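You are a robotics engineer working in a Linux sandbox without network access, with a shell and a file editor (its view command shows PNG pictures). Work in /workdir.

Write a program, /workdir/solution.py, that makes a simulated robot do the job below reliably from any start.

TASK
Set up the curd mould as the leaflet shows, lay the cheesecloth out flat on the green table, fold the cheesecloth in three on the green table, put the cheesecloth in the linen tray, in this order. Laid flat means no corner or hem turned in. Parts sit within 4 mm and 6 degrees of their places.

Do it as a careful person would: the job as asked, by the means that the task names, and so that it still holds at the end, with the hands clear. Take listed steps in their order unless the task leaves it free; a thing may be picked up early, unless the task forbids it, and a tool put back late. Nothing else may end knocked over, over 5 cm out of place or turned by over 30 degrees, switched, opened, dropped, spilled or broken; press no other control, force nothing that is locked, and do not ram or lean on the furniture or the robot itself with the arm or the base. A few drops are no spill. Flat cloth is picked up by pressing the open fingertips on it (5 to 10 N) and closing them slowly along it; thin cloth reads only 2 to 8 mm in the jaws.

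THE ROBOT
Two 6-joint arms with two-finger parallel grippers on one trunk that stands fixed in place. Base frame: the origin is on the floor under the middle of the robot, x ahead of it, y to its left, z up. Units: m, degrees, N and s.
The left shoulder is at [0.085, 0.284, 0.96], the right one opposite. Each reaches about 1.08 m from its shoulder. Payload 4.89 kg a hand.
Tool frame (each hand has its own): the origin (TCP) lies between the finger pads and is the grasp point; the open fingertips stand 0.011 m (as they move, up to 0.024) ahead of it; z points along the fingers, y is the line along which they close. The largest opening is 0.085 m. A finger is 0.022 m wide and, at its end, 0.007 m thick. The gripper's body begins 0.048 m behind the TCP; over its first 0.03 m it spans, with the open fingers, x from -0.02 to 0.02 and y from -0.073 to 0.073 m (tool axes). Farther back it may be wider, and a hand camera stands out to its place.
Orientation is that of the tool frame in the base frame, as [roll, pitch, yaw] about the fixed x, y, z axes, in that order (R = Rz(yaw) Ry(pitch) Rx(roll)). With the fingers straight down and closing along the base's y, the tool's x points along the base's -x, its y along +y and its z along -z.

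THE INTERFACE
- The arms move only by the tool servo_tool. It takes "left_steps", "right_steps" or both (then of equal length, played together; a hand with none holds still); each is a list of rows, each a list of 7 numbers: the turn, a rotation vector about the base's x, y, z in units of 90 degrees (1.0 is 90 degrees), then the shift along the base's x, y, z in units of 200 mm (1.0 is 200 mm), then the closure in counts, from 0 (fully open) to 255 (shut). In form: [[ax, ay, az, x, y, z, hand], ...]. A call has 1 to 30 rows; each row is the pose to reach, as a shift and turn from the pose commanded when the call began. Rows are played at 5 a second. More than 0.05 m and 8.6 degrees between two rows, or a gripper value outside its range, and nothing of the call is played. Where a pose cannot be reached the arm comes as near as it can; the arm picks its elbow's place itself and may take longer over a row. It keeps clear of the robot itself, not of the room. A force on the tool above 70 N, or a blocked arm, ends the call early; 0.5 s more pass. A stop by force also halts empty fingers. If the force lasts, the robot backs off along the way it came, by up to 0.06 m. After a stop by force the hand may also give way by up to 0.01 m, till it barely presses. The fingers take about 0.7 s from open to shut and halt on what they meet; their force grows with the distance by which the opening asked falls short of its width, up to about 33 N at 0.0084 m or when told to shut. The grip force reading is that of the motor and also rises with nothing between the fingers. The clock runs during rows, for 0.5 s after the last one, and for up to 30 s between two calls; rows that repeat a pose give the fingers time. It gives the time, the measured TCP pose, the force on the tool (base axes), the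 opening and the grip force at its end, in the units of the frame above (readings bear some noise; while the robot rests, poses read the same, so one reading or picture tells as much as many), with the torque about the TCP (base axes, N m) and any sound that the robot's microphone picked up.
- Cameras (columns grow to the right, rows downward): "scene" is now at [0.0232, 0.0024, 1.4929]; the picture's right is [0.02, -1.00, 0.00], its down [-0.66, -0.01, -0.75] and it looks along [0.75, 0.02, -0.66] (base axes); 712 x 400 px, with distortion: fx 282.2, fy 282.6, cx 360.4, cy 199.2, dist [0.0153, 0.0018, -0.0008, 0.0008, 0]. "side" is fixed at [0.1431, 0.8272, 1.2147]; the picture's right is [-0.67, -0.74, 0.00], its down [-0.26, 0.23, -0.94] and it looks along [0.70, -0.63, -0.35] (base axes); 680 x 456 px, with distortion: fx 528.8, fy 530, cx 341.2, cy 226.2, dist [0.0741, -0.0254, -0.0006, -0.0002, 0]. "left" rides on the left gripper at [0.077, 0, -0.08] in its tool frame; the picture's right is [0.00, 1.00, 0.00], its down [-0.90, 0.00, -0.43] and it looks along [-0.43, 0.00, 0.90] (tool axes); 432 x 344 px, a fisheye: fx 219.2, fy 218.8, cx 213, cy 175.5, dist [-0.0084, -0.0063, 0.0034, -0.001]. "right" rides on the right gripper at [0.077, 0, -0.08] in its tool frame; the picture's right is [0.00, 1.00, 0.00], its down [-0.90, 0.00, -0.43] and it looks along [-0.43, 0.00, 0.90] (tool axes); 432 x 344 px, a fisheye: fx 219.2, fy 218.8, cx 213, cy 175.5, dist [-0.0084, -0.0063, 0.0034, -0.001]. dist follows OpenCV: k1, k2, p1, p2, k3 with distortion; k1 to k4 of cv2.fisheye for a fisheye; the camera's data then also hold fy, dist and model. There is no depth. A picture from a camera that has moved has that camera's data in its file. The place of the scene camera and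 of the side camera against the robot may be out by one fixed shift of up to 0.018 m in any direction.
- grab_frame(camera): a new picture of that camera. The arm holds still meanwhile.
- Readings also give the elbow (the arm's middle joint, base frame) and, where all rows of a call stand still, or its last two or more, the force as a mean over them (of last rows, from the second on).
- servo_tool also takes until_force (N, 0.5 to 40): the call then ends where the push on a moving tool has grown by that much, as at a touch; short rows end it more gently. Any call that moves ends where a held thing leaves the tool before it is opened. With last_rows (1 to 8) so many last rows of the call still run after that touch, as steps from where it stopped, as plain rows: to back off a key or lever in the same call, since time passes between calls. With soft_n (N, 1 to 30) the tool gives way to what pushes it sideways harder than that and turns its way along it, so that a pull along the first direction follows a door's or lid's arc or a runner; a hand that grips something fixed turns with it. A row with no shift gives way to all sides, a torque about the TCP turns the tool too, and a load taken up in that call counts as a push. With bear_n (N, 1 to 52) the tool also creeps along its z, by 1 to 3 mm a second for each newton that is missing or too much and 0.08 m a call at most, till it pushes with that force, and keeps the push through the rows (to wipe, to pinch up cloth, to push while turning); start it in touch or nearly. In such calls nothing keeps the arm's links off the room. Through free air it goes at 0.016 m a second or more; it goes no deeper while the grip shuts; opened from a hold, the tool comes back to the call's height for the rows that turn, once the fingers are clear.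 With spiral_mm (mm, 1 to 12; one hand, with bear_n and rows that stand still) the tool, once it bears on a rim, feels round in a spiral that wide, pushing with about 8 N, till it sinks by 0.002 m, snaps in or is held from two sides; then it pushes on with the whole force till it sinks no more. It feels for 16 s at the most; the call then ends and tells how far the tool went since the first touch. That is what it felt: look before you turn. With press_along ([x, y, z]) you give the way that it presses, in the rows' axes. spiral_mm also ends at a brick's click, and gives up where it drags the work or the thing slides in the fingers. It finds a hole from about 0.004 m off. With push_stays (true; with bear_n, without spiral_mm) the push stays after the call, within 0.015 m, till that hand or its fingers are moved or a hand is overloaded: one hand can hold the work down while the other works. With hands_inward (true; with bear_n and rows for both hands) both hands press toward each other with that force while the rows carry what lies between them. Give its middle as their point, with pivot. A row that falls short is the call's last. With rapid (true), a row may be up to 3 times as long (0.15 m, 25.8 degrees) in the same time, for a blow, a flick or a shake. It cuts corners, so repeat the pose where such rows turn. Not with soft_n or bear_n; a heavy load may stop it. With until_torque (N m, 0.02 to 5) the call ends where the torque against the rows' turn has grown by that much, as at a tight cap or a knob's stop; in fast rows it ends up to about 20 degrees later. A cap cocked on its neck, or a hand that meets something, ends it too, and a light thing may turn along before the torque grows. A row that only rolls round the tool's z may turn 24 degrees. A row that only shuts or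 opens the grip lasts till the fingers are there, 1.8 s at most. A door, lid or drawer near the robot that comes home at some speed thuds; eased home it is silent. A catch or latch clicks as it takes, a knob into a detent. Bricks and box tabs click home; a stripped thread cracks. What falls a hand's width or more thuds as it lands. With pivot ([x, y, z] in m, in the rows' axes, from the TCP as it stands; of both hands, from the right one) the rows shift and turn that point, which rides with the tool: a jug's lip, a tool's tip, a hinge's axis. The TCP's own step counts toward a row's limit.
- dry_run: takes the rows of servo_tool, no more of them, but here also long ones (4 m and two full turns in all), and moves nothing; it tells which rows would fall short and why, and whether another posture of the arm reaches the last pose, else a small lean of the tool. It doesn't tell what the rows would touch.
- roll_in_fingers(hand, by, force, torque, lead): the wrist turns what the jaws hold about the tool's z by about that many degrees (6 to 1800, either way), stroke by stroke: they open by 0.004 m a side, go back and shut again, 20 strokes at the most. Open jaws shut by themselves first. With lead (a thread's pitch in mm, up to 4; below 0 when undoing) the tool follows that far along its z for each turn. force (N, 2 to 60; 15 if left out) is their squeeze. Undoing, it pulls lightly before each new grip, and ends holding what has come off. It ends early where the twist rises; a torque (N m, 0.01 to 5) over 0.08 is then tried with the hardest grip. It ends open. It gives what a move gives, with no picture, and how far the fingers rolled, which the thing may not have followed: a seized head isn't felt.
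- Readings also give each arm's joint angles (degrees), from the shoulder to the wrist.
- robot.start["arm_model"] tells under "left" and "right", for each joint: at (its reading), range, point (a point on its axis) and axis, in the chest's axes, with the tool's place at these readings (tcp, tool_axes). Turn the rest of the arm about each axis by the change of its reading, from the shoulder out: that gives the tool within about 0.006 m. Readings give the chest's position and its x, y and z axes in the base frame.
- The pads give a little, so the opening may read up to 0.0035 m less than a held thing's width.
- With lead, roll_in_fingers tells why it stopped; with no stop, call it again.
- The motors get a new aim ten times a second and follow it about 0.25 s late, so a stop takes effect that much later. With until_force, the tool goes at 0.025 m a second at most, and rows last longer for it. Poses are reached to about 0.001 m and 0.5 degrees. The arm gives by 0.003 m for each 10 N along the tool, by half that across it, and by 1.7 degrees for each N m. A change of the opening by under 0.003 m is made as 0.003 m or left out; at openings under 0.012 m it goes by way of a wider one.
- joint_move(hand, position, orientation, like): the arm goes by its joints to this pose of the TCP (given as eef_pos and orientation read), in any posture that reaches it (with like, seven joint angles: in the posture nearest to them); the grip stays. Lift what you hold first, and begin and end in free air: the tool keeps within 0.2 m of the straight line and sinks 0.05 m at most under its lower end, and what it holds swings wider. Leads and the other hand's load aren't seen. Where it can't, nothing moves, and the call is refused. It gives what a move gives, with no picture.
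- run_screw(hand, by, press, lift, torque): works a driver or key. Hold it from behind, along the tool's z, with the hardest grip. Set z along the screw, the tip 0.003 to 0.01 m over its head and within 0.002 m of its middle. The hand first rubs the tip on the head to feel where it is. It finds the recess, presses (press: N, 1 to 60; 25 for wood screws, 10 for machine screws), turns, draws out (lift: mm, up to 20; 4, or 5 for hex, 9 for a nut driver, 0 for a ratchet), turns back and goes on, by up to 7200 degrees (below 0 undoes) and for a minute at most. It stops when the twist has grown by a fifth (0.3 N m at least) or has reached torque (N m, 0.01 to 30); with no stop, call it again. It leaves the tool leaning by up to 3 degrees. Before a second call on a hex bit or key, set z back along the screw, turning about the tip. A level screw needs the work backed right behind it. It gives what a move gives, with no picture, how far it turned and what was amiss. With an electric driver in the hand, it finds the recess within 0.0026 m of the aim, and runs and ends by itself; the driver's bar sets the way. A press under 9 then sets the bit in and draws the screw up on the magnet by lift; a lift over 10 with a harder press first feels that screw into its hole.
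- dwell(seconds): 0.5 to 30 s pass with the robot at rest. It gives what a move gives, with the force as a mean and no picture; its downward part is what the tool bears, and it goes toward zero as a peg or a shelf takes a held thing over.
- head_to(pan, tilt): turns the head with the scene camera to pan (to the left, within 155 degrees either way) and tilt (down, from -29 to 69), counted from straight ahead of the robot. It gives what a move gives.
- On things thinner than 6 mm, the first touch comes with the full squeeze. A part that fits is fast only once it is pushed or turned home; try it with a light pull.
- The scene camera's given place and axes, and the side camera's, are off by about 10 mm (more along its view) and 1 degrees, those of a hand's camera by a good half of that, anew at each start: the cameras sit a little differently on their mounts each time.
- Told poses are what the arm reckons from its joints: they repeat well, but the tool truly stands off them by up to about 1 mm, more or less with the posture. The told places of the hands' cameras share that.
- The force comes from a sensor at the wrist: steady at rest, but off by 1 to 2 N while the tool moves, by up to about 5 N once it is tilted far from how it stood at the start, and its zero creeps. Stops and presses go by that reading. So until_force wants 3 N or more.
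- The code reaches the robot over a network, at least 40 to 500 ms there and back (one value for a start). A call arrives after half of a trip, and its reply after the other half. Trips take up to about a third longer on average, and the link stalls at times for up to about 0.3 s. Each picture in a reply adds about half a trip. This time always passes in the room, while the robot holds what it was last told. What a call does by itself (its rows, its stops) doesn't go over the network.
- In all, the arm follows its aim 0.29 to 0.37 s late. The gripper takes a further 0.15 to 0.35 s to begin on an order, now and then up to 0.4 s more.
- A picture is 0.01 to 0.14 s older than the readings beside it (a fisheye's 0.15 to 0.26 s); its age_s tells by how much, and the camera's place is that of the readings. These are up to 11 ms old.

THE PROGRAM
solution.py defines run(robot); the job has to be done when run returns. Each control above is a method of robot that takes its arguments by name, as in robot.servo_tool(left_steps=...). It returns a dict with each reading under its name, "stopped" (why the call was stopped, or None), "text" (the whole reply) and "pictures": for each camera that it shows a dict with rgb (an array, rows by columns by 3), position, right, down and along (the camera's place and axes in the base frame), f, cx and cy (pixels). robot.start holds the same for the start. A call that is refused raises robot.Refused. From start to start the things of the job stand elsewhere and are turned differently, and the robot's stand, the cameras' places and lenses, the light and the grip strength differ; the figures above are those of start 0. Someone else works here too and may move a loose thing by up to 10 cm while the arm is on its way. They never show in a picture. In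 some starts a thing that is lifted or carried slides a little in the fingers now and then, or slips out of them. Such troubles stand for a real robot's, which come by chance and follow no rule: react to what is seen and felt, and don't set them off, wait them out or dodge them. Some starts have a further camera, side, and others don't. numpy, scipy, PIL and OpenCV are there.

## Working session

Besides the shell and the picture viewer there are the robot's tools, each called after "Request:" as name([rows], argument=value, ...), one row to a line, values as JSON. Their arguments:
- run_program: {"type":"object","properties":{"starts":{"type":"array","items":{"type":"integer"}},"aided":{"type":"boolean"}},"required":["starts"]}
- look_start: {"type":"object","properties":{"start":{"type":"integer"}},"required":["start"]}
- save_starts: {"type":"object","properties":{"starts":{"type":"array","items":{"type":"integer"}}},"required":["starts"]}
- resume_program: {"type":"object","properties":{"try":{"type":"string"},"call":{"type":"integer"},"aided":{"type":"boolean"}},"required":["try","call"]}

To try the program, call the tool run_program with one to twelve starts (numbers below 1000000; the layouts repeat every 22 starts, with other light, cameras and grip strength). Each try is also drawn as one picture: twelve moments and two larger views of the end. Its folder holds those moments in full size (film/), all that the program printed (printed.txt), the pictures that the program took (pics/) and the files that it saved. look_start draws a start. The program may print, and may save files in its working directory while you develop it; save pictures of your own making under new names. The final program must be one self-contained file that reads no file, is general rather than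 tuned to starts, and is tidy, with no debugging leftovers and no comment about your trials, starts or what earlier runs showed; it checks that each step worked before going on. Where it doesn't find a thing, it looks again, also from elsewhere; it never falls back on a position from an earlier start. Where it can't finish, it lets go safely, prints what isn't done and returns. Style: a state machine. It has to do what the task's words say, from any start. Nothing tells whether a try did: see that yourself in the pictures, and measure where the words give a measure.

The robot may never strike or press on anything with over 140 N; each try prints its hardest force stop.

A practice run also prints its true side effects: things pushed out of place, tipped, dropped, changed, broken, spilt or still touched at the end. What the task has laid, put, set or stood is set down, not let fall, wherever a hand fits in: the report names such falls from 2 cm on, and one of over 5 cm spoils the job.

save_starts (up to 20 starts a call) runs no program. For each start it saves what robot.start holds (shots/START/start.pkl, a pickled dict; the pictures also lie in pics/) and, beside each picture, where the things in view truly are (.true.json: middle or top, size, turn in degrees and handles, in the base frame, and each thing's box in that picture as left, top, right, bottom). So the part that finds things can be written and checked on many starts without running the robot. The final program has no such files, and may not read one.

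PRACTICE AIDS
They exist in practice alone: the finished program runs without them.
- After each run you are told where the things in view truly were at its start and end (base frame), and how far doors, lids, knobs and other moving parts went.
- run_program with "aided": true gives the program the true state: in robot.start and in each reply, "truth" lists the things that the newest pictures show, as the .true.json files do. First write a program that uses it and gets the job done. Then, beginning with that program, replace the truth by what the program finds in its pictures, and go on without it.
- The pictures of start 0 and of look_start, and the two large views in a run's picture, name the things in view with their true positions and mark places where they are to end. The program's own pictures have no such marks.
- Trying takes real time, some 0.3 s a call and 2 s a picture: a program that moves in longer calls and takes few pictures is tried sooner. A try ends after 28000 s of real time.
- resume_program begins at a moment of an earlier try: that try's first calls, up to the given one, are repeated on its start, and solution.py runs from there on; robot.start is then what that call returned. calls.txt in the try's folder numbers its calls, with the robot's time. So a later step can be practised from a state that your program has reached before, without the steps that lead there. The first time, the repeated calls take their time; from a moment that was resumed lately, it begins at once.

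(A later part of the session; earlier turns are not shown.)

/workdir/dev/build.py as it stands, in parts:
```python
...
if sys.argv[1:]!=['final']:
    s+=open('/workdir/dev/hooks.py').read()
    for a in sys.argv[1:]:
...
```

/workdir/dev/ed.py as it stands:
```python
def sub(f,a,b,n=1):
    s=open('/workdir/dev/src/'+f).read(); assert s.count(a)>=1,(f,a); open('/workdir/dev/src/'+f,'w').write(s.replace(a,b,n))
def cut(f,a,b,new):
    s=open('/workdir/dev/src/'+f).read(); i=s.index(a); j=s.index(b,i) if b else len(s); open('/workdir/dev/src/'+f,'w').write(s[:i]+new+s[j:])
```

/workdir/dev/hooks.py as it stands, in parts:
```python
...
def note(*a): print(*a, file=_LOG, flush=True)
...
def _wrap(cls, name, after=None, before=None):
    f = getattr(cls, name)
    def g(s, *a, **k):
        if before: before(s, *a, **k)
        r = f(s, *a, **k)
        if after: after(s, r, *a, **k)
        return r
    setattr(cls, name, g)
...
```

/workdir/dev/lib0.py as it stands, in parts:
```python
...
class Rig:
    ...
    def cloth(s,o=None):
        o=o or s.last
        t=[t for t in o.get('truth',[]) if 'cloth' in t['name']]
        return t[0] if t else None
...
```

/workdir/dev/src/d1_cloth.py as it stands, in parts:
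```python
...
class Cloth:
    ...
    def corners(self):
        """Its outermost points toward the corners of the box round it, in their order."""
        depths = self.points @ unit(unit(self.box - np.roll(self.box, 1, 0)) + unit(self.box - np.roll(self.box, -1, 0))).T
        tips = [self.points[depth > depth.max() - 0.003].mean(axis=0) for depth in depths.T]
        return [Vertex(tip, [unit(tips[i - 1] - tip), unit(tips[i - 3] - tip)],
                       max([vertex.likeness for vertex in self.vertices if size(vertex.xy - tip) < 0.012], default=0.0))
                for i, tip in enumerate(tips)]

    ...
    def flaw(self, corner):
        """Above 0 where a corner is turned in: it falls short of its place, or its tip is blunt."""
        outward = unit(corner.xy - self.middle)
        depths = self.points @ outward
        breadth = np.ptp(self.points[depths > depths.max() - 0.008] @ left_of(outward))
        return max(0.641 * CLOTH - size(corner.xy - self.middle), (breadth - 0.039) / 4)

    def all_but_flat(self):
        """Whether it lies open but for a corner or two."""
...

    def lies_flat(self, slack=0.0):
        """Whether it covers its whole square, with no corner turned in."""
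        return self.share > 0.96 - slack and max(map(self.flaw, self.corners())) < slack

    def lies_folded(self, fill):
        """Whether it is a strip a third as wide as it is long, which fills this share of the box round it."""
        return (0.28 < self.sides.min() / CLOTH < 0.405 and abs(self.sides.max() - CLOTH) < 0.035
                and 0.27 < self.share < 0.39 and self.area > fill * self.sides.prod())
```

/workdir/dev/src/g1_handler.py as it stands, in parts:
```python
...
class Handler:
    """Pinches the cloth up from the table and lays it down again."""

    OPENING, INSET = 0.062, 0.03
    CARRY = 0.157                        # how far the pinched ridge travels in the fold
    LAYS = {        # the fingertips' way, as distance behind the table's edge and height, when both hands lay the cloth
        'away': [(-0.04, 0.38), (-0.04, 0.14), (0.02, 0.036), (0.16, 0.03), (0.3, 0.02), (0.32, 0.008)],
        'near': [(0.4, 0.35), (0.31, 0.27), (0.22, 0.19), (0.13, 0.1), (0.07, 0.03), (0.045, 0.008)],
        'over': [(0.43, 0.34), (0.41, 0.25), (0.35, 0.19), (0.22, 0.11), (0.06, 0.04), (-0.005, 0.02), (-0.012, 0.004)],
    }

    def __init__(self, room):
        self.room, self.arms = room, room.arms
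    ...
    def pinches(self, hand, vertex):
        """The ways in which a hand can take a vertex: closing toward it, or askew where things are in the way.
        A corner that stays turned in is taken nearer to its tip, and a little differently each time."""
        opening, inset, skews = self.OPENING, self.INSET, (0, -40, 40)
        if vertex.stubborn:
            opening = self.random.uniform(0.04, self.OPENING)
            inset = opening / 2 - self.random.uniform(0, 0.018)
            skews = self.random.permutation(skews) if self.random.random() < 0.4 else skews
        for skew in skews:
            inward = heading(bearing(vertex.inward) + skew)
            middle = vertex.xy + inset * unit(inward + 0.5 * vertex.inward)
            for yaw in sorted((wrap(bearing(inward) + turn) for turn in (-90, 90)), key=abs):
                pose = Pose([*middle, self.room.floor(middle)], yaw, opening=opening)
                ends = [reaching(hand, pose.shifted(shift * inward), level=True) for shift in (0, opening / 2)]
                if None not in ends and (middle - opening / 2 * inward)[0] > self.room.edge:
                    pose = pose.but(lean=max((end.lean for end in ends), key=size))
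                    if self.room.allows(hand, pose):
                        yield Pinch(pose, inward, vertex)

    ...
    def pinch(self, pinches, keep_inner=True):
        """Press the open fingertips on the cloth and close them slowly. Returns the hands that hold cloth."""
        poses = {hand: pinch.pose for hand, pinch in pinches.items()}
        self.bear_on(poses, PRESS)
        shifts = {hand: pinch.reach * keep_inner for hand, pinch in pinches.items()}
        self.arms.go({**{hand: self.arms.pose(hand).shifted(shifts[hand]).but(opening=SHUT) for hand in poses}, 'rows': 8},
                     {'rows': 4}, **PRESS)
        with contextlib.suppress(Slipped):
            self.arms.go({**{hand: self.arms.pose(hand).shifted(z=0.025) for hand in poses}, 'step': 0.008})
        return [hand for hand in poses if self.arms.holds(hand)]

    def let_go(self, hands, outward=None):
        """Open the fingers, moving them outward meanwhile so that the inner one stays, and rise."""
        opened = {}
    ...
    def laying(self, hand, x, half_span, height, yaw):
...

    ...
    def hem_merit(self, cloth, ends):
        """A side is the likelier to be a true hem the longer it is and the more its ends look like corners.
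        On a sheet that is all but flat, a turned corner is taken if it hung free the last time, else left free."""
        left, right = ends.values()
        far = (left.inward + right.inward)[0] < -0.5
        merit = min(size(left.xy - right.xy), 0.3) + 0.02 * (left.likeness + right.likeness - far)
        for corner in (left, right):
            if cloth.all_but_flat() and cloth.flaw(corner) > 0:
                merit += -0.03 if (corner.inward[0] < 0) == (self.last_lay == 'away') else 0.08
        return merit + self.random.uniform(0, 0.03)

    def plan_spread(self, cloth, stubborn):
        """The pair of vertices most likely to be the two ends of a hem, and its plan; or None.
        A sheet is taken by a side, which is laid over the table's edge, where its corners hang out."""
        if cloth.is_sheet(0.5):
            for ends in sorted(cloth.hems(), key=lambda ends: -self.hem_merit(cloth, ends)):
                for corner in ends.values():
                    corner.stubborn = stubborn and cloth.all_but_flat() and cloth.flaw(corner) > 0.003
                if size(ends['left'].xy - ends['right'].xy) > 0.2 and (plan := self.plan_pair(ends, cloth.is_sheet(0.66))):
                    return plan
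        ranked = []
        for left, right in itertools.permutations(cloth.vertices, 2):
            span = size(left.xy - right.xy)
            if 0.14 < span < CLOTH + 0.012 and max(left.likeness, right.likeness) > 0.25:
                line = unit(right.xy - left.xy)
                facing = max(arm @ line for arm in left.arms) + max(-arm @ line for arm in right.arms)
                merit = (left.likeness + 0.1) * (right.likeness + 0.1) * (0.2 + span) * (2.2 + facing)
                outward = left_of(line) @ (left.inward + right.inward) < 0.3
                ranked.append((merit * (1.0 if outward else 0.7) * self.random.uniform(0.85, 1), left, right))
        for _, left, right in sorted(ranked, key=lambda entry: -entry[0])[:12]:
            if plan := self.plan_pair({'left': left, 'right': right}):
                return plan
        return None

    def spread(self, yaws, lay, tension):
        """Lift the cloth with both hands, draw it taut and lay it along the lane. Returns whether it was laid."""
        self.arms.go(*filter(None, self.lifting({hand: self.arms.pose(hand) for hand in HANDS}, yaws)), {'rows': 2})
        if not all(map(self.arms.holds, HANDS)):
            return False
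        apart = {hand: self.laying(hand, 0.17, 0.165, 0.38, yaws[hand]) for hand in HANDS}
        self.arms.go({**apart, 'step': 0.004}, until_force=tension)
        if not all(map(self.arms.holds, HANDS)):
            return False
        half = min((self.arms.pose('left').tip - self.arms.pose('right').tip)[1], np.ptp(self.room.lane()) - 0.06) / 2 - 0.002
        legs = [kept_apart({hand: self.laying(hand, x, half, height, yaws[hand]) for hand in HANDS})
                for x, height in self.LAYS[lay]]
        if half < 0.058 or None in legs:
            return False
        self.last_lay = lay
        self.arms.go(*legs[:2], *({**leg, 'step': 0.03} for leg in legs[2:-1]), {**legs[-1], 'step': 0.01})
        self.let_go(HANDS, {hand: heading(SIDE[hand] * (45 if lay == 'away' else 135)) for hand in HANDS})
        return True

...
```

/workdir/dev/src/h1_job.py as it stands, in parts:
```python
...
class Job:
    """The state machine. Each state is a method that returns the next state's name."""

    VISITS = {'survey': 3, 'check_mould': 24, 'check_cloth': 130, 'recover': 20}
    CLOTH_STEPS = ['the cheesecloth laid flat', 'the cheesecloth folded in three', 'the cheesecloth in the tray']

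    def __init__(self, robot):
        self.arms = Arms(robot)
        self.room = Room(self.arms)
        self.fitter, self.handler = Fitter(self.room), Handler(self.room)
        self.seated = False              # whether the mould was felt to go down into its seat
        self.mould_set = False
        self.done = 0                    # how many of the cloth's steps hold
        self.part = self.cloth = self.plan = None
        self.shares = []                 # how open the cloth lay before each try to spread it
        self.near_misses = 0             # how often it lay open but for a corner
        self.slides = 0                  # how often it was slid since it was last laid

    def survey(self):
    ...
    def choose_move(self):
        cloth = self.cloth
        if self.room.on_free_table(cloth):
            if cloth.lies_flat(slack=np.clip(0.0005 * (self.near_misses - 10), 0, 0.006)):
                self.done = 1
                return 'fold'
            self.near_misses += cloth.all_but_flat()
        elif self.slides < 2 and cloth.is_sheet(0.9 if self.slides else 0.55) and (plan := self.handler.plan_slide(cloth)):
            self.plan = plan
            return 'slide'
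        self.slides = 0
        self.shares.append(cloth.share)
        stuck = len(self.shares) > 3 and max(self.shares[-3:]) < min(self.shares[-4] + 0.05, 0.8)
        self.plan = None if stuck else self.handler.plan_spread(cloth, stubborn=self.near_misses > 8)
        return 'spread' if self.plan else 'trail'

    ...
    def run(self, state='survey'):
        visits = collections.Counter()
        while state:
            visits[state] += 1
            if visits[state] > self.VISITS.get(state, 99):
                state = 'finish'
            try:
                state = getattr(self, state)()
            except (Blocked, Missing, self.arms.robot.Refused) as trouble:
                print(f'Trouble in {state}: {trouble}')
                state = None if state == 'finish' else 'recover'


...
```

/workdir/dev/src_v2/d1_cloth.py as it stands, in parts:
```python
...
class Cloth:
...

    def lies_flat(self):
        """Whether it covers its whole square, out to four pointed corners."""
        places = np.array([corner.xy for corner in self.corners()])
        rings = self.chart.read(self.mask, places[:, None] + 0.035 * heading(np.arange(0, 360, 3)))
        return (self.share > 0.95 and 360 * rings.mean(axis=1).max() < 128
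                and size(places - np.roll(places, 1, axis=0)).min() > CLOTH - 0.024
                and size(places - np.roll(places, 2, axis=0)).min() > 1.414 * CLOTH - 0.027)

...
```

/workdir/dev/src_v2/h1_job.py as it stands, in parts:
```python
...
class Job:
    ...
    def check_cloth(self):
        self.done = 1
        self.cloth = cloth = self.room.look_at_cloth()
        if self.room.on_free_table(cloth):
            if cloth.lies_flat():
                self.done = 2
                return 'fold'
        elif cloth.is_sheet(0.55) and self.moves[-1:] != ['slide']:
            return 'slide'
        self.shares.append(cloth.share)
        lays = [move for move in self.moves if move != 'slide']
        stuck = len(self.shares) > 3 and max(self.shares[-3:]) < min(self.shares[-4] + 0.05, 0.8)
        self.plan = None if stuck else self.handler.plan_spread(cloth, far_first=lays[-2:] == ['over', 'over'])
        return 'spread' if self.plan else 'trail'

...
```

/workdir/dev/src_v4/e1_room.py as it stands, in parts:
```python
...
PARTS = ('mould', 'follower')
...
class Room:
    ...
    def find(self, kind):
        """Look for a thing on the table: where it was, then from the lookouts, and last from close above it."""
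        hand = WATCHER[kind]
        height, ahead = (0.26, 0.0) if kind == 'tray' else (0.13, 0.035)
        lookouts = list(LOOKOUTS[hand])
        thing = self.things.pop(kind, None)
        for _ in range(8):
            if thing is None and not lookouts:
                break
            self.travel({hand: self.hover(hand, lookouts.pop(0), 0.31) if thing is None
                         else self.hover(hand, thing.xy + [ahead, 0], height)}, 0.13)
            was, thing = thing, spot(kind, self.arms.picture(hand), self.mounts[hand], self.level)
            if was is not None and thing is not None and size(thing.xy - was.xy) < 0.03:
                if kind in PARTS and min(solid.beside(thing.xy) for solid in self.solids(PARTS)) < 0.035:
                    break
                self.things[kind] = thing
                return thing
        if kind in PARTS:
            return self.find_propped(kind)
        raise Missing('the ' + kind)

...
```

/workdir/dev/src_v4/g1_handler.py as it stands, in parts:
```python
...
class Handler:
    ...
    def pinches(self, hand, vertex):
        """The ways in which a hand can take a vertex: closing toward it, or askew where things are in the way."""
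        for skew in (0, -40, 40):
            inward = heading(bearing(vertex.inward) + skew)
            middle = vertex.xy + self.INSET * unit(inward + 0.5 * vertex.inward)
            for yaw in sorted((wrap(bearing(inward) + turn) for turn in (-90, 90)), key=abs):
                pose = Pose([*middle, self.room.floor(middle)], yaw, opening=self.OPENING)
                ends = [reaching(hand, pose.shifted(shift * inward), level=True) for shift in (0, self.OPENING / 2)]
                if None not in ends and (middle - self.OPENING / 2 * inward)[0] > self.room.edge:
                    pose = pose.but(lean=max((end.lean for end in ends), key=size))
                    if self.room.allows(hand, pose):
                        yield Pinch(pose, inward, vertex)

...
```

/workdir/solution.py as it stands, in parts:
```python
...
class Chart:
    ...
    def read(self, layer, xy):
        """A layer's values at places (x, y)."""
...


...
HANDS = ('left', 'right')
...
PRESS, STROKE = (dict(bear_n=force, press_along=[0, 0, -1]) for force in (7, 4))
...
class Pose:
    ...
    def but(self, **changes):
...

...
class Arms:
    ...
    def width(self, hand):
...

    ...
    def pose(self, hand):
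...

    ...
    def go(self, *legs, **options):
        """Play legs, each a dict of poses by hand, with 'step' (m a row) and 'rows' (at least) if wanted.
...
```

```bash
cd /workdir; python - <<'E'
exec(open('/workdir/dev/ed.py').read())
sub('e1_room.py',"thing = self.things.pop(kind, None)\n","thing = self.things.pop(kind, None) if kind in PARTS else self.things.get(kind)\n")
sub('g1_handler.py','''            opening = self.random.uniform(0.04, self.OPENING)
            inset = opening / 2 - self.random.uniform(0, 0.018)
            skews = self.random.permutation(skews) if self.random.random() < 0.4 else skews
''','''            opening, inset = self.random.uniform([0.038, -0.003], [0.048, 0.012])
''')
sub('g1_handler.py',"opening, inset, skews = self.OPENING, self.INSET, (0, -40, 40)","opening, inset = self.OPENING, self.INSET")
sub('g1_handler.py',"for skew in skews:","for skew in (0, -40, 40):")
sub('g1_handler.py',"cloth.flaw(corner) > 0.003","cloth.flaw(corner) > 0")
sub('g1_handler.py',"CARRY = 0.157 ","CARRY = 0.161 ")
sub('g1_handler.py','''                     {'rows': 4}, **PRESS)
''','''                     {'rows': 4}, **PRESS)
        for _ in range(2):
            if stalled := {hand: self.arms.pose(hand) for hand in poses if self.arms.width(hand) > 0.0105}:
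                with contextlib.suppress(Slipped):
                    self.arms.go({**{hand: pose.but(opening=0.028) for hand, pose in stalled.items()}, 'rows': 2}, {'rows': 2},
                                 {**stalled, 'rows': 4}, {'rows': 4})
''')
sub('g1_handler.py','''close them slowly. Returns the hands that hold cloth."""''','''close them slowly; jaws that stall wide close anew.
        Returns the hands that hold cloth."""''')
cut('g1_handler.py','''        if not all(map(self.arms.holds, HANDS)):
            return False
        apart =''','''        self.arms.go({**apart''','''        apart = {hand: self.laying(hand, 0.17, 0.165, 0.38, yaws[hand]) for hand in HANDS}
        if None in apart.values() or not all(map(self.arms.holds, HANDS)):
            return False
''')
cut('d1_cloth.py','    def lies_flat(self, slack','    def lies_folded','''    def lies_flat(self):
        """Whether it covers its whole square, with no corner turned in."""
        return self.share > 0.96 and max(map(self.flaw, self.corners())) < 0

''')
sub('h1_job.py',"if cloth.lies_flat(slack=np.clip(0.0005 * (self.near_misses - 10), 0, 0.006)):","if cloth.lies_flat():")
sub('h1_job.py','''            self.near_misses += cloth.all_but_flat()
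''','''            self.near_misses += cloth.all_but_flat()
            if self.near_misses > self.NEAR_MISSES:
                return 'finish'
''')
sub('h1_job.py',"stubborn=self.near_misses > 8","stubborn=self.near_misses > 5")
sub('h1_job.py',"'check_cloth': 130, 'recover': 20}\n","'check_cloth': 100, 'recover': 20}\n    NEAR_MISSES = 26\n")
sub('h1_job.py','''        self.slides = 0
        return 'check_fold' if''','''        self.slides = self.near_misses = 0
        return 'check_fold' if''')
sub('h1_job.py','''            except (Blocked, Missing, self.arms.robot.Refused) as trouble:
                print(f'Trouble in {state}: {trouble}')''','''            except Exception as trouble:     # whatever went wrong, the hands must still set down what they hold
                print(f'Trouble in {state}: {trouble!r}')''')
s=open('dev/hooks.py').read()
s+='''
_print = print
def print(*a, **k):
    if a and str(a[0]).startswith('Trouble'): note(traceback.format_exc())
    _print(*a, **k)
_wrap(Arms, 'go', before=lambda s, *l, **k: _SUM.append('chew') if len(l) == 4 and any(getattr(p, 'opening', 0) == 0.028 for p in l[0].values()) and l[0].get('rows') == 2 else None)
'''
open('dev/hooks.py','w').write(s)
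E
python dev/build.py; sed -n '/def pinches/,/def let_go/p' solution.py; python - <<'E'
import re
print([ (i+1,len(l)) for i,l in enumerate(open('/workdir/solution.py')) if len(l)>133][:12])
E
grep -h "bear_n" runs/052*/log.txt | grep " n12 " | grep -o "w0\.[0-9]*" | awk '{w=substr($1,2)+0; n++; if(w>0.0105) k++} END{print k, n}'
```

```text
    def pinches(self, hand, vertex):
        """The ways in which a hand can take a vertex: closing toward it, or askew where things are in the way.
        A corner that stays turned in is taken nearer to its tip, and a little differently each time."""
        opening, inset = self.OPENING, self.INSET
        if vertex.stubborn:
            opening, inset = self.random.uniform([0.038, -0.003], [0.048, 0.012])
        for skew in (0, -40, 40):
            inward = heading(bearing(vertex.inward) + skew)
            middle = vertex.xy + inset * unit(inward + 0.5 * vertex.inward)
            for yaw in sorted((wrap(bearing(inward) + turn) for turn in (-90, 90)), key=abs):
                pose = Pose([*middle, self.room.floor(middle)], yaw, opening=opening)
                ends = [reaching(hand, pose.shifted(shift * inward), level=True) for shift in (0, opening / 2)]
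                if None not in ends and (middle - opening / 2 * inward)[0] > self.room.edge:
                    pose = pose.but(lean=max((end.lean for end in ends), key=size))
                    if self.room.allows(hand, pose):
                        yield Pinch(pose, inward, vertex)

    def bear_on(self, poses, push):
        """Bring the hands down on the cloth till each of them bears."""
        self.room.travel({hand: pose.shifted(z=0.07) for hand, pose in poses.items()})
        self.arms.go({**{hand: pose.shifted(z=0.008) for hand, pose in poses.items()}, 'step': 0.02})
        for _ in range(4):
            self.arms.stay(poses, 5, **push)
            if all(self.arms.force(hand)[2] > 0.55 * push['bear_n'] for hand in poses):
                break

    def pinch(self, pinches, keep_inner=True):
        """Press the open fingertips on the cloth and close them slowly; jaws that stall wide close anew.
        Returns the hands that hold cloth."""
        poses = {hand: pinch.pose for hand, pinch in pinches.items()}
        self.bear_on(poses, PRESS)
        shifts = {hand: pinch.reach * keep_inner for hand, pinch in pinches.items()}
        self.arms.go({**{hand: self.arms.pose(hand).shifted(shifts[hand]).but(opening=SHUT) for hand in poses}, 'rows': 8},
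                     {'rows': 4}, **PRESS)
        for _ in range(2):
            if stalled := {hand: self.arms.pose(hand) for hand in poses if self.arms.width(hand) > 0.0105}:
                with contextlib.suppress(Slipped):
                    self.arms.go({**{hand: pose.but(opening=0.028) for hand, pose in stalled.items()}, 'rows': 2}, {'rows': 2},
                                 {**stalled, 'rows': 4}, {'rows': 4})
        with contextlib.suppress(Slipped):
            self.arms.go({**{hand: self.arms.pose(hand).shifted(z=0.025) for hand in poses}, 'step': 0.008})
        return [hand for hand in poses if self.arms.holds(hand)]

    def let_go(self, hands, outward=None):
[(869, 135), (1174, 138), (1593, 185), (1594, 230), (1618, 158), (1630, 142), (1631, 357), (1632, 266), (1651, 174), (1652, 151), (1653, 177), (1655, 178)]
7 253
```

Request:
run_program(starts=[332,333,334,335,336,337,338,339,340,341,342,343], aided=false)

```text
start 332: the program ran to its end; ended at 1274 s after 604 calls; force stops 0; side effects: none; picture: runs/054_start332/film.png
truly, at the start (base frame, m): draining board middle [0.836, 0.204, 0.753], turned 157.0 degrees; white curd mould middle [0.814, 0.483, 0.769], turned -85.0 degrees; wooden follower middle [0.728, 0.359, 0.762], turned 10.0 degrees; cheesecloth middle [0.866, -0.111, 0.763], its own corners [[0.818, -0.105, 0.741], [0.893, -0.189, 0.744], [0.837, -0.107, 0.785], [0.871, -0.017, 0.741]], 18% lying open; green table top [0.875, -0.05, 0.74], turned -90.0 degrees; cheese tray top [0.825, -0.4, 0.746], turned -90.0 degrees; linen tray middle [0.825, -0.4, 0.755], turned -90.0 degrees; leaflet middle [1.064, 0.38, 0.873], turned -90.0 degrees
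truly, at the end (base frame, m): draining board middle [0.836, 0.204, 0.753], turned 157.0 degrees; white curd mould middle [0.835, 0.204, 0.787], turned -87.0 degrees; wooden follower middle [0.835, 0.204, 0.818], turned 10.0 degrees; cheesecloth middle [0.757, -0.09, 0.741], its own corners [[0.921, -0.244, 0.741], [0.608, -0.246, 0.749], [0.593, 0.057, 0.741], [0.908, 0.068, 0.741]], 100% lying open; green table top [0.875, -0.05, 0.74], turned -90.0 degrees; cheese tray top [0.825, -0.4, 0.746], turned -90.0 degrees; linen tray middle [0.825, -0.4, 0.755], turned -90.0 degrees
Not done: the cheesecloth laid flat
Not done: the cheesecloth folded in three
Not done: the cheesecloth in the tray
m+ in f+ in 16 [x+ x+] E 42 [x+ x+] E 42 [x+ x+] E 18 [x+] T 24 [x+] T 28 [x+] T 23 [x+] T 24 [x+] T 17 [x+] T 19 [x+ x+] E 37 [x+ x+] E 34 [x- x+] 34 [x-] 34 [x-] 34 [x-] 34 [x-] 34 [x-] 34 [x-] 34 [x-] 34 [x-] 34 [x-] 35 [x+] T 22 [x+ x+] E 23 [x+ x+] E 28 [x+ x+] E 21 [x+ x+] N 54 [x+ x+] N 88n3n16f9 > 95f6 [x+ x+] E 97f13 chew chew [x+ x+] O 74 > TIMECAP | done 0 real 4525

start 333: the program ran to its end; ended at 1200 s after 582 calls; force stops 0; side effects: none; picture: runs/054_start333/film.png
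truly, at the start (base frame, m): draining board middle [0.822, 0.184, 0.753], turned 149.0 degrees; white curd mould middle [0.838, 0.501, 0.769], turned 128.0 degrees; wooden follower middle [0.851, 0.351, 0.762], turned 136.0 degrees; cheesecloth middle [0.88, -0.06, 0.767], its own corners [[0.822, -0.033, 0.746], [0.853, -0.125, 0.741], [0.807, -0.036, 0.767], [0.928, 0.02, 0.741]], 18% lying open; green table top [0.875, -0.05, 0.74], turned -90.0 degrees; cheese tray top [0.825, -0.4, 0.746], turned -90.0 degrees; linen tray middle [0.825, -0.4, 0.755], turned -90.0 degrees
truly, at the end (base frame, m): draining board middle [0.822, 0.184, 0.753], turned 149.0 degrees; white curd mould middle [0.822, 0.184, 0.787], turned 129.0 degrees; wooden follower middle [0.823, 0.186, 0.818], turned 136.0 degrees; cheesecloth middle [0.811, -0.38, 0.753], its own corners [[0.967, -0.422, 0.747], [0.955, -0.337, 0.772], [0.658, -0.355, 0.782], [0.676, -0.418, 0.752]], 31% lying open; green table top [0.875, -0.05, 0.74], turned -90.0 degrees; cheese tray top [0.825, -0.4, 0.746], turned -90.0 degrees; linen tray middle [0.825, -0.4, 0.755], turned -90.0 degrees
m+ in f+ in 16 [x+] T 30 [x+ x+] E 29 [x+] T 29 [x+] T 25 [x+ x+] E 42 [x+ x+] E 50 [x+] T 24 [x+ x+] E 46 [x+ x+] E 63 [x+ x+] N 81 > 92f12n10 > 95f4n4 [x+ x+] O 75 > 98n3f0 chew chew [x+ x+] O 78 > 98f6n3 > 99n1 [x+ x+] O 80 > 99f2 [x+ x+] O 82 > 98f6 [x+ x+] O 78 > 100n1 chew chew [x+ x+] O 79 > 100f0 [x+ x+] O* 81 > 100 [+ +] F 32(102x326) [+ +] S 32(106x326) | done 3 real 3983

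start 334: the program ran to its end; ended at 531 s after 355 calls; force stops 0; side effects: none; picture: runs/054_start334/film.png
truly, at the start (base frame, m): draining board middle [0.828, 0.323, 0.753], turned -127.0 degrees; white curd mould middle [0.892, 0.504, 0.769], turned 167.0 degrees; wooden follower middle [0.745, 0.538, 0.762], turned 129.0 degrees; cheesecloth middle [0.856, 0.017, 0.767], its own corners [[0.807, 0.03, 0.741], [0.848, -0.06, 0.742], [0.791, -0.009, 0.766], [0.813, 0.089, 0.742]], 19% lying open; green table top [0.875, 0.05, 0.74], turned -90.0 degrees; cheese tray top [0.825, -0.3, 0.746], turned -90.0 degrees
truly, at the end (base frame, m): draining board middle [0.848, 0.273, 0.753], turned -124.0 degrees; white curd mould middle [0.847, 0.273, 0.787], turned 168.0 degrees; wooden follower middle [0.742, 0.54, 0.762], turned 123.0 degrees; cheesecloth middle [0.856, 0.017, 0.767], its own corners [[0.807, 0.03, 0.741], [0.848, -0.06, 0.742], [0.791, -0.009, 0.766], [0.813, 0.089, 0.742]], 19% lying open; green table top [0.875, 0.05, 0.74], turned -90.0 degrees; cheese tray top [0.825, -0.3, 0.746], turned -90.0 degrees; linen tray middle [0.825, -0.3, 0.755], turned -90.0 degrees
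Trouble in fit_part: Slipped('stopped in row 10 (left hand): the held thing left the tool; the commanded pose is now the measured one')
Trouble in check_mould: Missing('the board')
Trouble in check_mould: Missing('the board')
Trouble in check_mould: Missing('the board')
Trouble in check_mould: Missing('the board')
Trouble in check_mould: Missing('the board')
Trouble in check_mould: Missing('the board')
Trouble in check_mould: Missing('the board')
Trouble in check_mould: Missing('the board')
Trouble in check_mould: Missing('the board')
Trouble in check_mould: Missing('the board')
Trouble in check_mould: Missing('the board')
Trouble in check_mould: Missing('the board')
Trouble in check_mould: Missing('the board')
Trouble in check_mould: Missing('the board')
Trouble in check_mould: Missing('the board')
Trouble in check_mould: Missing('the board')
Trouble in check_mould: Missing('the board')
Trouble in check_mould: Missing('the board')
Trouble in check_mould: Missing('the board')
Trouble in check_mould: Missing('the board')
Not done: the curd mould set up
Not done: the cheesecloth laid flat
Not done: the cheesecloth folded in three
Not done: the cheesecloth in the tray
m+ ! m+ in f+ NOTIN ! ! ! ! ! ! ! ! ! ! ! ! ! ! ! ! ! ! ! | done 0 real 847

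start 335: the program ran to its end; ended at 617 s after 315 calls; force stops 0; side effects: none; picture: runs/054_start335/film.png
truly, at the start (base frame, m): draining board middle [0.855, 0.275, 0.753], turned -90.0 degrees; white curd mould middle [0.823, 0.419, 0.769], turned 2.0 degrees; wooden follower middle [0.686, 0.178, 0.762], turned 131.0 degrees; cheesecloth middle [0.798, 0.008, 0.762], its own corners [[0.741, 0.0, 0.746], [0.82, -0.087, 0.741], [0.773, 0.079, 0.784], [0.753, 0.078, 0.741]], 22% lying open; green table top [0.875, 0.0, 0.74], turned -90.0 degrees; cheese tray top [0.825, -0.35, 0.746], turned -90.0 degrees; linen tray middle [0.825, -0.35, 0.755], turned -90.0 degrees; leaflet middle [1.042, 0.414, 0.873], turned -89.0 degrees
truly, at the end (base frame, m): draining board middle [0.855, 0.275, 0.753], turned -90.0 degrees; white curd mould middle [0.855, 0.276, 0.787], turned 2.0 degrees; wooden follower middle [0.855, 0.277, 0.818], turned 130.0 degrees; cheesecloth middle [0.809, -0.331, 0.753], its own corners [[0.967, -0.366, 0.747], [0.947, -0.291, 0.778], [0.653, -0.296, 0.763], [0.667, -0.369, 0.747]], 32% lying open; green table top [0.875, 0.0, 0.74], turned -90.0 degrees; cheese tray top [0.825, -0.35, 0.746], turned -90.0 degrees; linen tray middle [0.825, -0.35, 0.755], turned -90.0 degrees
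m- m+ in f+ in 19 chew chew [x+ x+] E 74 [x- x+] 70 [x+ x+] O 78 > 99 [+ +] F 30(103x336) [x+ x+] E 31 [x+ x+] E 59 [x+ x+] N 53 chew chew [x+ x+] E 75 [x+ x+] O 85 > 99 [+ +] F 34(111x323) [+ +] S 32(111x322) | done 3 real 2175

start 336: the program ran to its end; ended at 1160 s after 525 calls; force stops 0; side effects: none; picture: runs/054_start336/film.png
truly, at the start (base frame, m): draining board middle [0.82, 0.232, 0.753], turned 97.0 degrees; white curd mould middle [0.868, 0.405, 0.769], turned 63.0 degrees; wooden follower middle [0.722, 0.391, 0.762], turned 154.0 degrees; cheesecloth middle [0.903, -0.052, 0.77], its own corners [[0.861, -0.022, 0.741], [0.869, -0.131, 0.741], [0.837, -0.041, 0.765], [0.945, 0.034, 0.74]], 19% lying open; green table top [0.875, 0.0, 0.74], turned -90.0 degrees; cheese tray top [0.825, -0.35, 0.746], turned -90.0 degrees; linen tray middle [0.825, -0.35, 0.755], turned -90.0 degrees
truly, at the end (base frame, m): draining board middle [0.82, 0.232, 0.753], turned 97.0 degrees; white curd mould middle [0.82, 0.232, 0.787], turned 64.0 degrees; wooden follower middle [0.82, 0.231, 0.818], turned 151.0 degrees; cheesecloth middle [0.737, -0.068, 0.752], its own corners [[0.854, -0.178, 0.741], [0.62, -0.001, 0.742], [0.612, 0.028, 0.766], [0.796, -0.129, 0.741]], 35% lying open; green table top [0.875, 0.0, 0.74], turned -90.0 degrees; cheese tray top [0.825, -0.35, 0.746], turned -90.0 degrees; linen tray middle [0.825, -0.35, 0.755], turned -90.0 degrees
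Not done: the cheesecloth laid flat
Not done: the cheesecloth folded in three
Not done: the cheesecloth in the tray
m+ in f+ in 18 [x+ x+] E 43 [x+ x+] E 32 [x+ x+] N 26 [x+] T 31 [x+ x+] E 26 [x+ x+] N 21 [x+] T 20 chew [x+] T 25 chew chew [x+ x+] E 22 [x+] T 27 [x+ x+] E 25 [x+ x+] N 82 > 86 [x+ x+] O 60 > 95n2f5 > 95n4f11 chew [x+ x+] E 93n7f27 [x+ x+] O 78 > 99f3 [x+ x+] O 76 > 100 [+ +] F 33(125x331) [x+ x+] N 51 [x+ x+] N 48 [x+ x+] fail T 32 TIMECAP | done 0 real 4528

start 337: the program ran to its end; ended at 1104 s after 545 calls; force stops 0; side effects: none; picture: runs/054_start337/film.png
truly, at the start (base frame, m): draining board middle [0.801, 0.2, 0.753], turned 104.0 degrees; white curd mould middle [0.894, 0.427, 0.769], turned -74.0 degrees; wooden follower middle [0.703, 0.457, 0.762], turned -18.0 degrees; cheesecloth middle [0.809, -0.016, 0.765], its own corners [[0.764, 0.0, 0.741], [0.803, -0.107, 0.741], [0.758, 0.011, 0.766], [0.833, 0.073, 0.741]], 17% lying open; cheese tray top [0.825, -0.35, 0.746], turned -90.0 degrees; linen tray middle [0.825, -0.35, 0.755], turned -90.0 degrees
truly, at the end (base frame, m): draining board middle [0.801, 0.2, 0.753], turned 104.0 degrees; white curd mould middle [0.801, 0.2, 0.787], turned -75.0 degrees; wooden follower middle [0.801, 0.2, 0.818], turned -18.0 degrees; cheesecloth middle [0.811, -0.318, 0.751], its own corners [[0.975, -0.364, 0.747], [0.901, -0.275, 0.748], [0.649, -0.292, 0.758], [0.668, -0.358, 0.747]], 34% lying open; green table top [0.875, 0.0, 0.74], turned -90.0 degrees; cheese tray top [0.825, -0.35, 0.746], turned -90.0 degrees; linen tray middle [0.825, -0.35, 0.755], turned -90.0 degrees
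m+ in f+ in 15 [x+ x+] N 31 [x+ x+] E 42 [x+ x+] N 41 [x+ x+] E 89f25f8 [x+ x+] O 78 > 98 [+ +] F 35(115x326) chew chew [+ +] S 37(136x329) [x+] T 25 [x+ x+] E 57 [x+ x+] N 52 [x+ x+] E 57 [x+ x+] E 54 [x+] T 40 [x+] T 31 [x+] T 22 [x+ x+] E 35 [x+] T 32 [x+ x+] E 75 chew chew [x+ x+] O 64 > 95 chew chew [x+ x+] O 80 > 101 [+ +] F 33(113x332) [+ +] S 33(108x342) | done 3 real 4405

start 338: the program ran to its end; ended at 944 s after 464 calls; force stops 0; side effects: none; picture: runs/054_start338/film.png
truly, at the start (base frame, m): draining board middle [0.773, 0.402, 0.753], turned 50.0 degrees; white curd mould middle [0.832, 0.68, 0.769], turned -151.0 degrees; wooden follower middle [0.691, 0.604, 0.762], turned -159.0 degrees; cheesecloth middle [0.807, 0.15, 0.766], its own corners [[0.764, 0.149, 0.75], [0.845, 0.08, 0.741], [0.748, 0.16, 0.762], [0.753, 0.228, 0.741]], 17% lying open; cheese tray top [0.825, -0.15, 0.746], turned -90.0 degrees; linen tray middle [0.825, -0.15, 0.755], turned -90.0 degrees
truly, at the end (base frame, m): draining board middle [0.773, 0.402, 0.753], turned 50.0 degrees; white curd mould middle [0.773, 0.403, 0.787], turned -154.0 degrees; wooden follower middle [0.773, 0.403, 0.818], turned -159.0 degrees; cheesecloth middle [0.817, -0.128, 0.753], its own corners [[0.653, -0.09, 0.749], [0.957, -0.089, 0.774], [0.964, -0.18, 0.747], [0.682, -0.191, 0.752]], 33% lying open; green table top [0.875, 0.2, 0.74], turned -90.0 degrees; cheese tray top [0.825, -0.15, 0.746], turned -90.0 degrees
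m+ in f+ in 15 [x+ x+] fail T 22 [x+] T 39 [x+ x+] E 63 [x+ x+] N 79 > 88n7f17 [x+ x+] O 69 > 96f2n9 [x+ x+] O 72 > 90n2f18 > 90n0f17 [x+ x+] E 84 [x+ x+] O 72 > 89n4f7 chew [x+ x+] O 73 > 92f0n15 [x+ x+] O 68 > 91f10 [x+ x+] E* 90f12 [x+ x+] O 79 > 100 [+ +] F 35(117x331) [+ +] S 33(117x330) | done 3 real 2936

start 339: the program ran to its end; ended at 491 s after 256 calls; force stops 0; side effects: none; picture: runs/054_start339/film.png
truly, at the start (base frame, m): draining board middle [0.734, 0.157, 0.753], turned 156.0 degrees; white curd mould middle [0.868, 0.35, 0.769], turned -110.0 degrees; wooden follower middle [0.68, 0.341, 0.762], turned 108.0 degrees; cheesecloth middle [0.815, -0.152, 0.762], its own corners [[0.777, -0.109, 0.741], [0.793, -0.23, 0.741], [0.79, -0.097, 0.766], [0.82, -0.076, 0.742]], 17% lying open; cheese tray top [0.825, -0.45, 0.746], turned -90.0 degrees; linen tray middle [0.825, -0.45, 0.755], turned -90.0 degrees
truly, at the end (base frame, m): draining board middle [0.734, 0.157, 0.753], turned 156.0 degrees; white curd mould middle [0.734, 0.158, 0.787], turned -111.0 degrees; wooden follower middle [0.734, 0.159, 0.818], turned 108.0 degrees; cheesecloth middle [0.804, -0.406, 0.756], its own corners [[0.65, -0.37, 0.777], [0.936, -0.401, 0.751], [0.954, -0.411, 0.747], [0.658, -0.427, 0.746]], 31% lying open; green table top [0.875, -0.1, 0.74], turned -90.0 degrees; cheese tray top [0.825, -0.45, 0.746], turned -90.0 degrees; linen tray middle [0.825, -0.45, 0.755], turned -90.0 degrees
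m+ in f+ in 16 [x+] T 35 [x+ x+] fail T 28 [x+] T 26 [x+ x+] E 68 [x+ x+] O 78 > 96n6 [x+ x+] O 75 > 98 chew [+ +] F 32(113x322) [+ +] S 31(105x323) | done 3 real 1617

start 340: the program ran to its end; ended at 490 s after 236 calls; force stops 0; side effects: none; picture: runs/054_start340/film.png
truly, at the start (base frame, m): draining board middle [0.76, 0.181, 0.753], turned 87.0 degrees; white curd mould middle [0.833, 0.452, 0.769], turned 98.0 degrees; wooden follower middle [0.691, 0.371, 0.762], turned 96.0 degrees; cheesecloth middle [0.851, 0.013, 0.765], its own corners [[0.804, 0.02, 0.743], [0.867, -0.08, 0.743], [0.795, 0.008, 0.757], [0.838, 0.106, 0.741]], 18% lying open; cheese tray top [0.825, -0.35, 0.746], turned -90.0 degrees
truly, at the end (base frame, m): draining board middle [0.76, 0.181, 0.753], turned 87.0 degrees; white curd mould middle [0.76, 0.182, 0.787], turned 99.0 degrees; wooden follower middle [0.76, 0.181, 0.818], turned 96.0 degrees; cheesecloth middle [0.809, -0.328, 0.753], its own corners [[0.66, -0.343, 0.779], [0.942, -0.343, 0.772], [0.965, -0.366, 0.747], [0.682, -0.377, 0.747]], 31% lying open; green table top [0.875, 0.0, 0.74], turned -90.0 degrees; cheese tray top [0.825, -0.35, 0.746], turned -90.0 degrees; linen tray middle [0.825, -0.35, 0.755], turned -90.0 degrees
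m+ in f+ in 17 [x+ x+] fail T 27 [x+ x+] N 40 [x+ x+] E 73 [x+ x+] O 65 > 96f3 [x+ x+] O 81 > 100 [+ +] F 34(108x327) [+ +] S 31(118x317) | done 3 real 1600

start 341: the program ran to its end; ended at 484 s after 229 calls; force stops 0; side effects: none; picture: runs/054_start341/film.png
truly, at the start (base frame, m): draining board middle [0.745, 0.308, 0.753], turned -97.0 degrees; white curd mould middle [0.862, 0.515, 0.769], turned -90.0 degrees; wooden follower middle [0.689, 0.489, 0.762], turned 34.0 degrees; cheesecloth middle [0.908, 0.031, 0.766], its own corners [[0.875, 0.059, 0.741], [0.913, -0.052, 0.741], [0.851, 0.03, 0.749], [0.899, 0.14, 0.741]], 18% lying open; green table top [0.875, 0.05, 0.74], turned -90.0 degrees; cheese tray top [0.825, -0.3, 0.746], turned -90.0 degrees
truly, at the end (base frame, m): draining board middle [0.745, 0.308, 0.753], turned -97.0 degrees; white curd mould middle [0.744, 0.308, 0.787], turned -90.0 degrees; wooden follower middle [0.744, 0.31, 0.818], turned 38.0 degrees; cheesecloth middle [0.81, -0.284, 0.752], its own corners [[0.653, -0.319, 0.747], [0.687, -0.285, 0.766], [0.963, -0.292, 0.782], [0.924, -0.33, 0.748]], 33% lying open; green table top [0.875, 0.05, 0.74], turned -90.0 degrees; cheese tray top [0.825, -0.3, 0.746], turned -90.0 degrees; linen tray middle [0.825, -0.3, 0.755], turned -90.0 degrees
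m+ in f- f+ in 17 [x+ x+] N 34 [x+ x+] E 38 [x+ x+] N 55 [x+ x+] E 95f12 [x+ x+] O 81 > 100 [+ +] F 35(113x324) chew chew [+ +] S 33(114x323) | done 3 real 1522

start 342: the program ran to its end; ended at 443 s after 206 calls; force stops 0; side effects: none; picture: runs/054_start342/film.png
truly, at the start (base frame, m): draining board middle [0.868, 0.191, 0.753], turned 169.0 degrees; white curd mould middle [0.681, 0.229, 0.769], turned -74.0 degrees; wooden follower middle [0.771, 0.368, 0.762], turned -155.0 degrees; cheesecloth middle [0.822, -0.112, 0.758], its own corners [[0.761, -0.142, 0.741], [0.81, -0.218, 0.741], [0.831, -0.026, 0.761], [0.809, -0.027, 0.741]], 22% lying open; green table top [0.875, -0.1, 0.74], turned -90.0 degrees; cheese tray top [0.825, -0.45, 0.746], turned -90.0 degrees; leaflet middle [1.064, 0.33, 0.873], turned -90.0 degrees
truly, at the end (base frame, m): draining board middle [0.868, 0.191, 0.753], turned 169.0 degrees; white curd mould middle [0.868, 0.191, 0.787], turned -73.0 degrees; wooden follower middle [0.868, 0.19, 0.818], turned -155.0 degrees; cheesecloth middle [0.809, -0.409, 0.752], its own corners [[0.97, -0.443, 0.747], [0.945, -0.423, 0.769], [0.659, -0.42, 0.788], [0.662, -0.447, 0.747]], 32% lying open; green table top [0.875, -0.1, 0.74], turned -90.0 degrees; cheese tray top [0.825, -0.45, 0.746], turned -90.0 degrees; linen tray middle [0.825, -0.45, 0.755], turned -90.0 degrees
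m+ in f+ in 20 [x+ x+] E 59 [x+ x+] N 67 [x+ x+] E 96f13 [x+ x+] O 79 > 100 [+ +] F 34(113x326) chew [+ +] S 32(108x325) | done 3 real 1325

start 343: the program ran to its end; ended at 957 s after 460 calls; force stops 0; side effects: none; picture: runs/054_start343/film.png
truly, at the start (base frame, m): draining board middle [0.794, 0.133, 0.753], turned -101.0 degrees; white curd mould middle [0.809, 0.364, 0.769], turned -175.0 degrees; wooden follower middle [0.688, 0.355, 0.762], turned -35.0 degrees; cheesecloth middle [0.89, -0.047, 0.767], its own corners [[0.836, -0.02, 0.741], [0.879, -0.123, 0.741], [0.845, -0.081, 0.786], [0.883, 0.05, 0.741]], 19% lying open; green table top [0.875, -0.1, 0.74], turned -90.0 degrees; cheese tray top [0.825, -0.45, 0.746], turned -90.0 degrees; linen tray middle [0.825, -0.45, 0.755], turned -90.0 degrees; leaflet middle [1.033, 0.321, 0.873], turned -87.0 degrees
truly, at the end (base frame, m): draining board middle [0.794, 0.133, 0.753], turned -101.0 degrees; white curd mould middle [0.793, 0.134, 0.787], turned -176.0 degrees; wooden follower middle [0.794, 0.132, 0.818], turned -35.0 degrees; cheesecloth middle [0.812, -0.41, 0.753], its own corners [[0.674, -0.444, 0.747], [0.955, -0.441, 0.758], [0.945, -0.362, 0.766], [0.667, -0.372, 0.754]], 33% lying open; green table top [0.875, -0.1, 0.74], turned -90.0 degrees; cheese tray top [0.825, -0.45, 0.746], turned -90.0 degrees; linen tray middle [0.825, -0.45, 0.755], turned -90.0 degrees
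m+ in f+ in 19 [x+] T 24 [x+ x+] E 37 [x+ x+] N 73 [x+ x+] E 92f20 [x+ x+] O 74 > 91n0 [x+ x+] O 82 > 98 [+ +] F 32(106x325) chew [+ +] S 31(106x331) [x+] T 28 [x+ x+] E 38 [x+ x+] E 47 [x+ x+] E 30 [x+ x+] E 61 [x+ x+] N 79 > 88n9n1f2f3 [x+ x+] O 76 > 99 [+ +] F 35(121x332) [+ +] S 33(114x332) | done 3 real 3578
```

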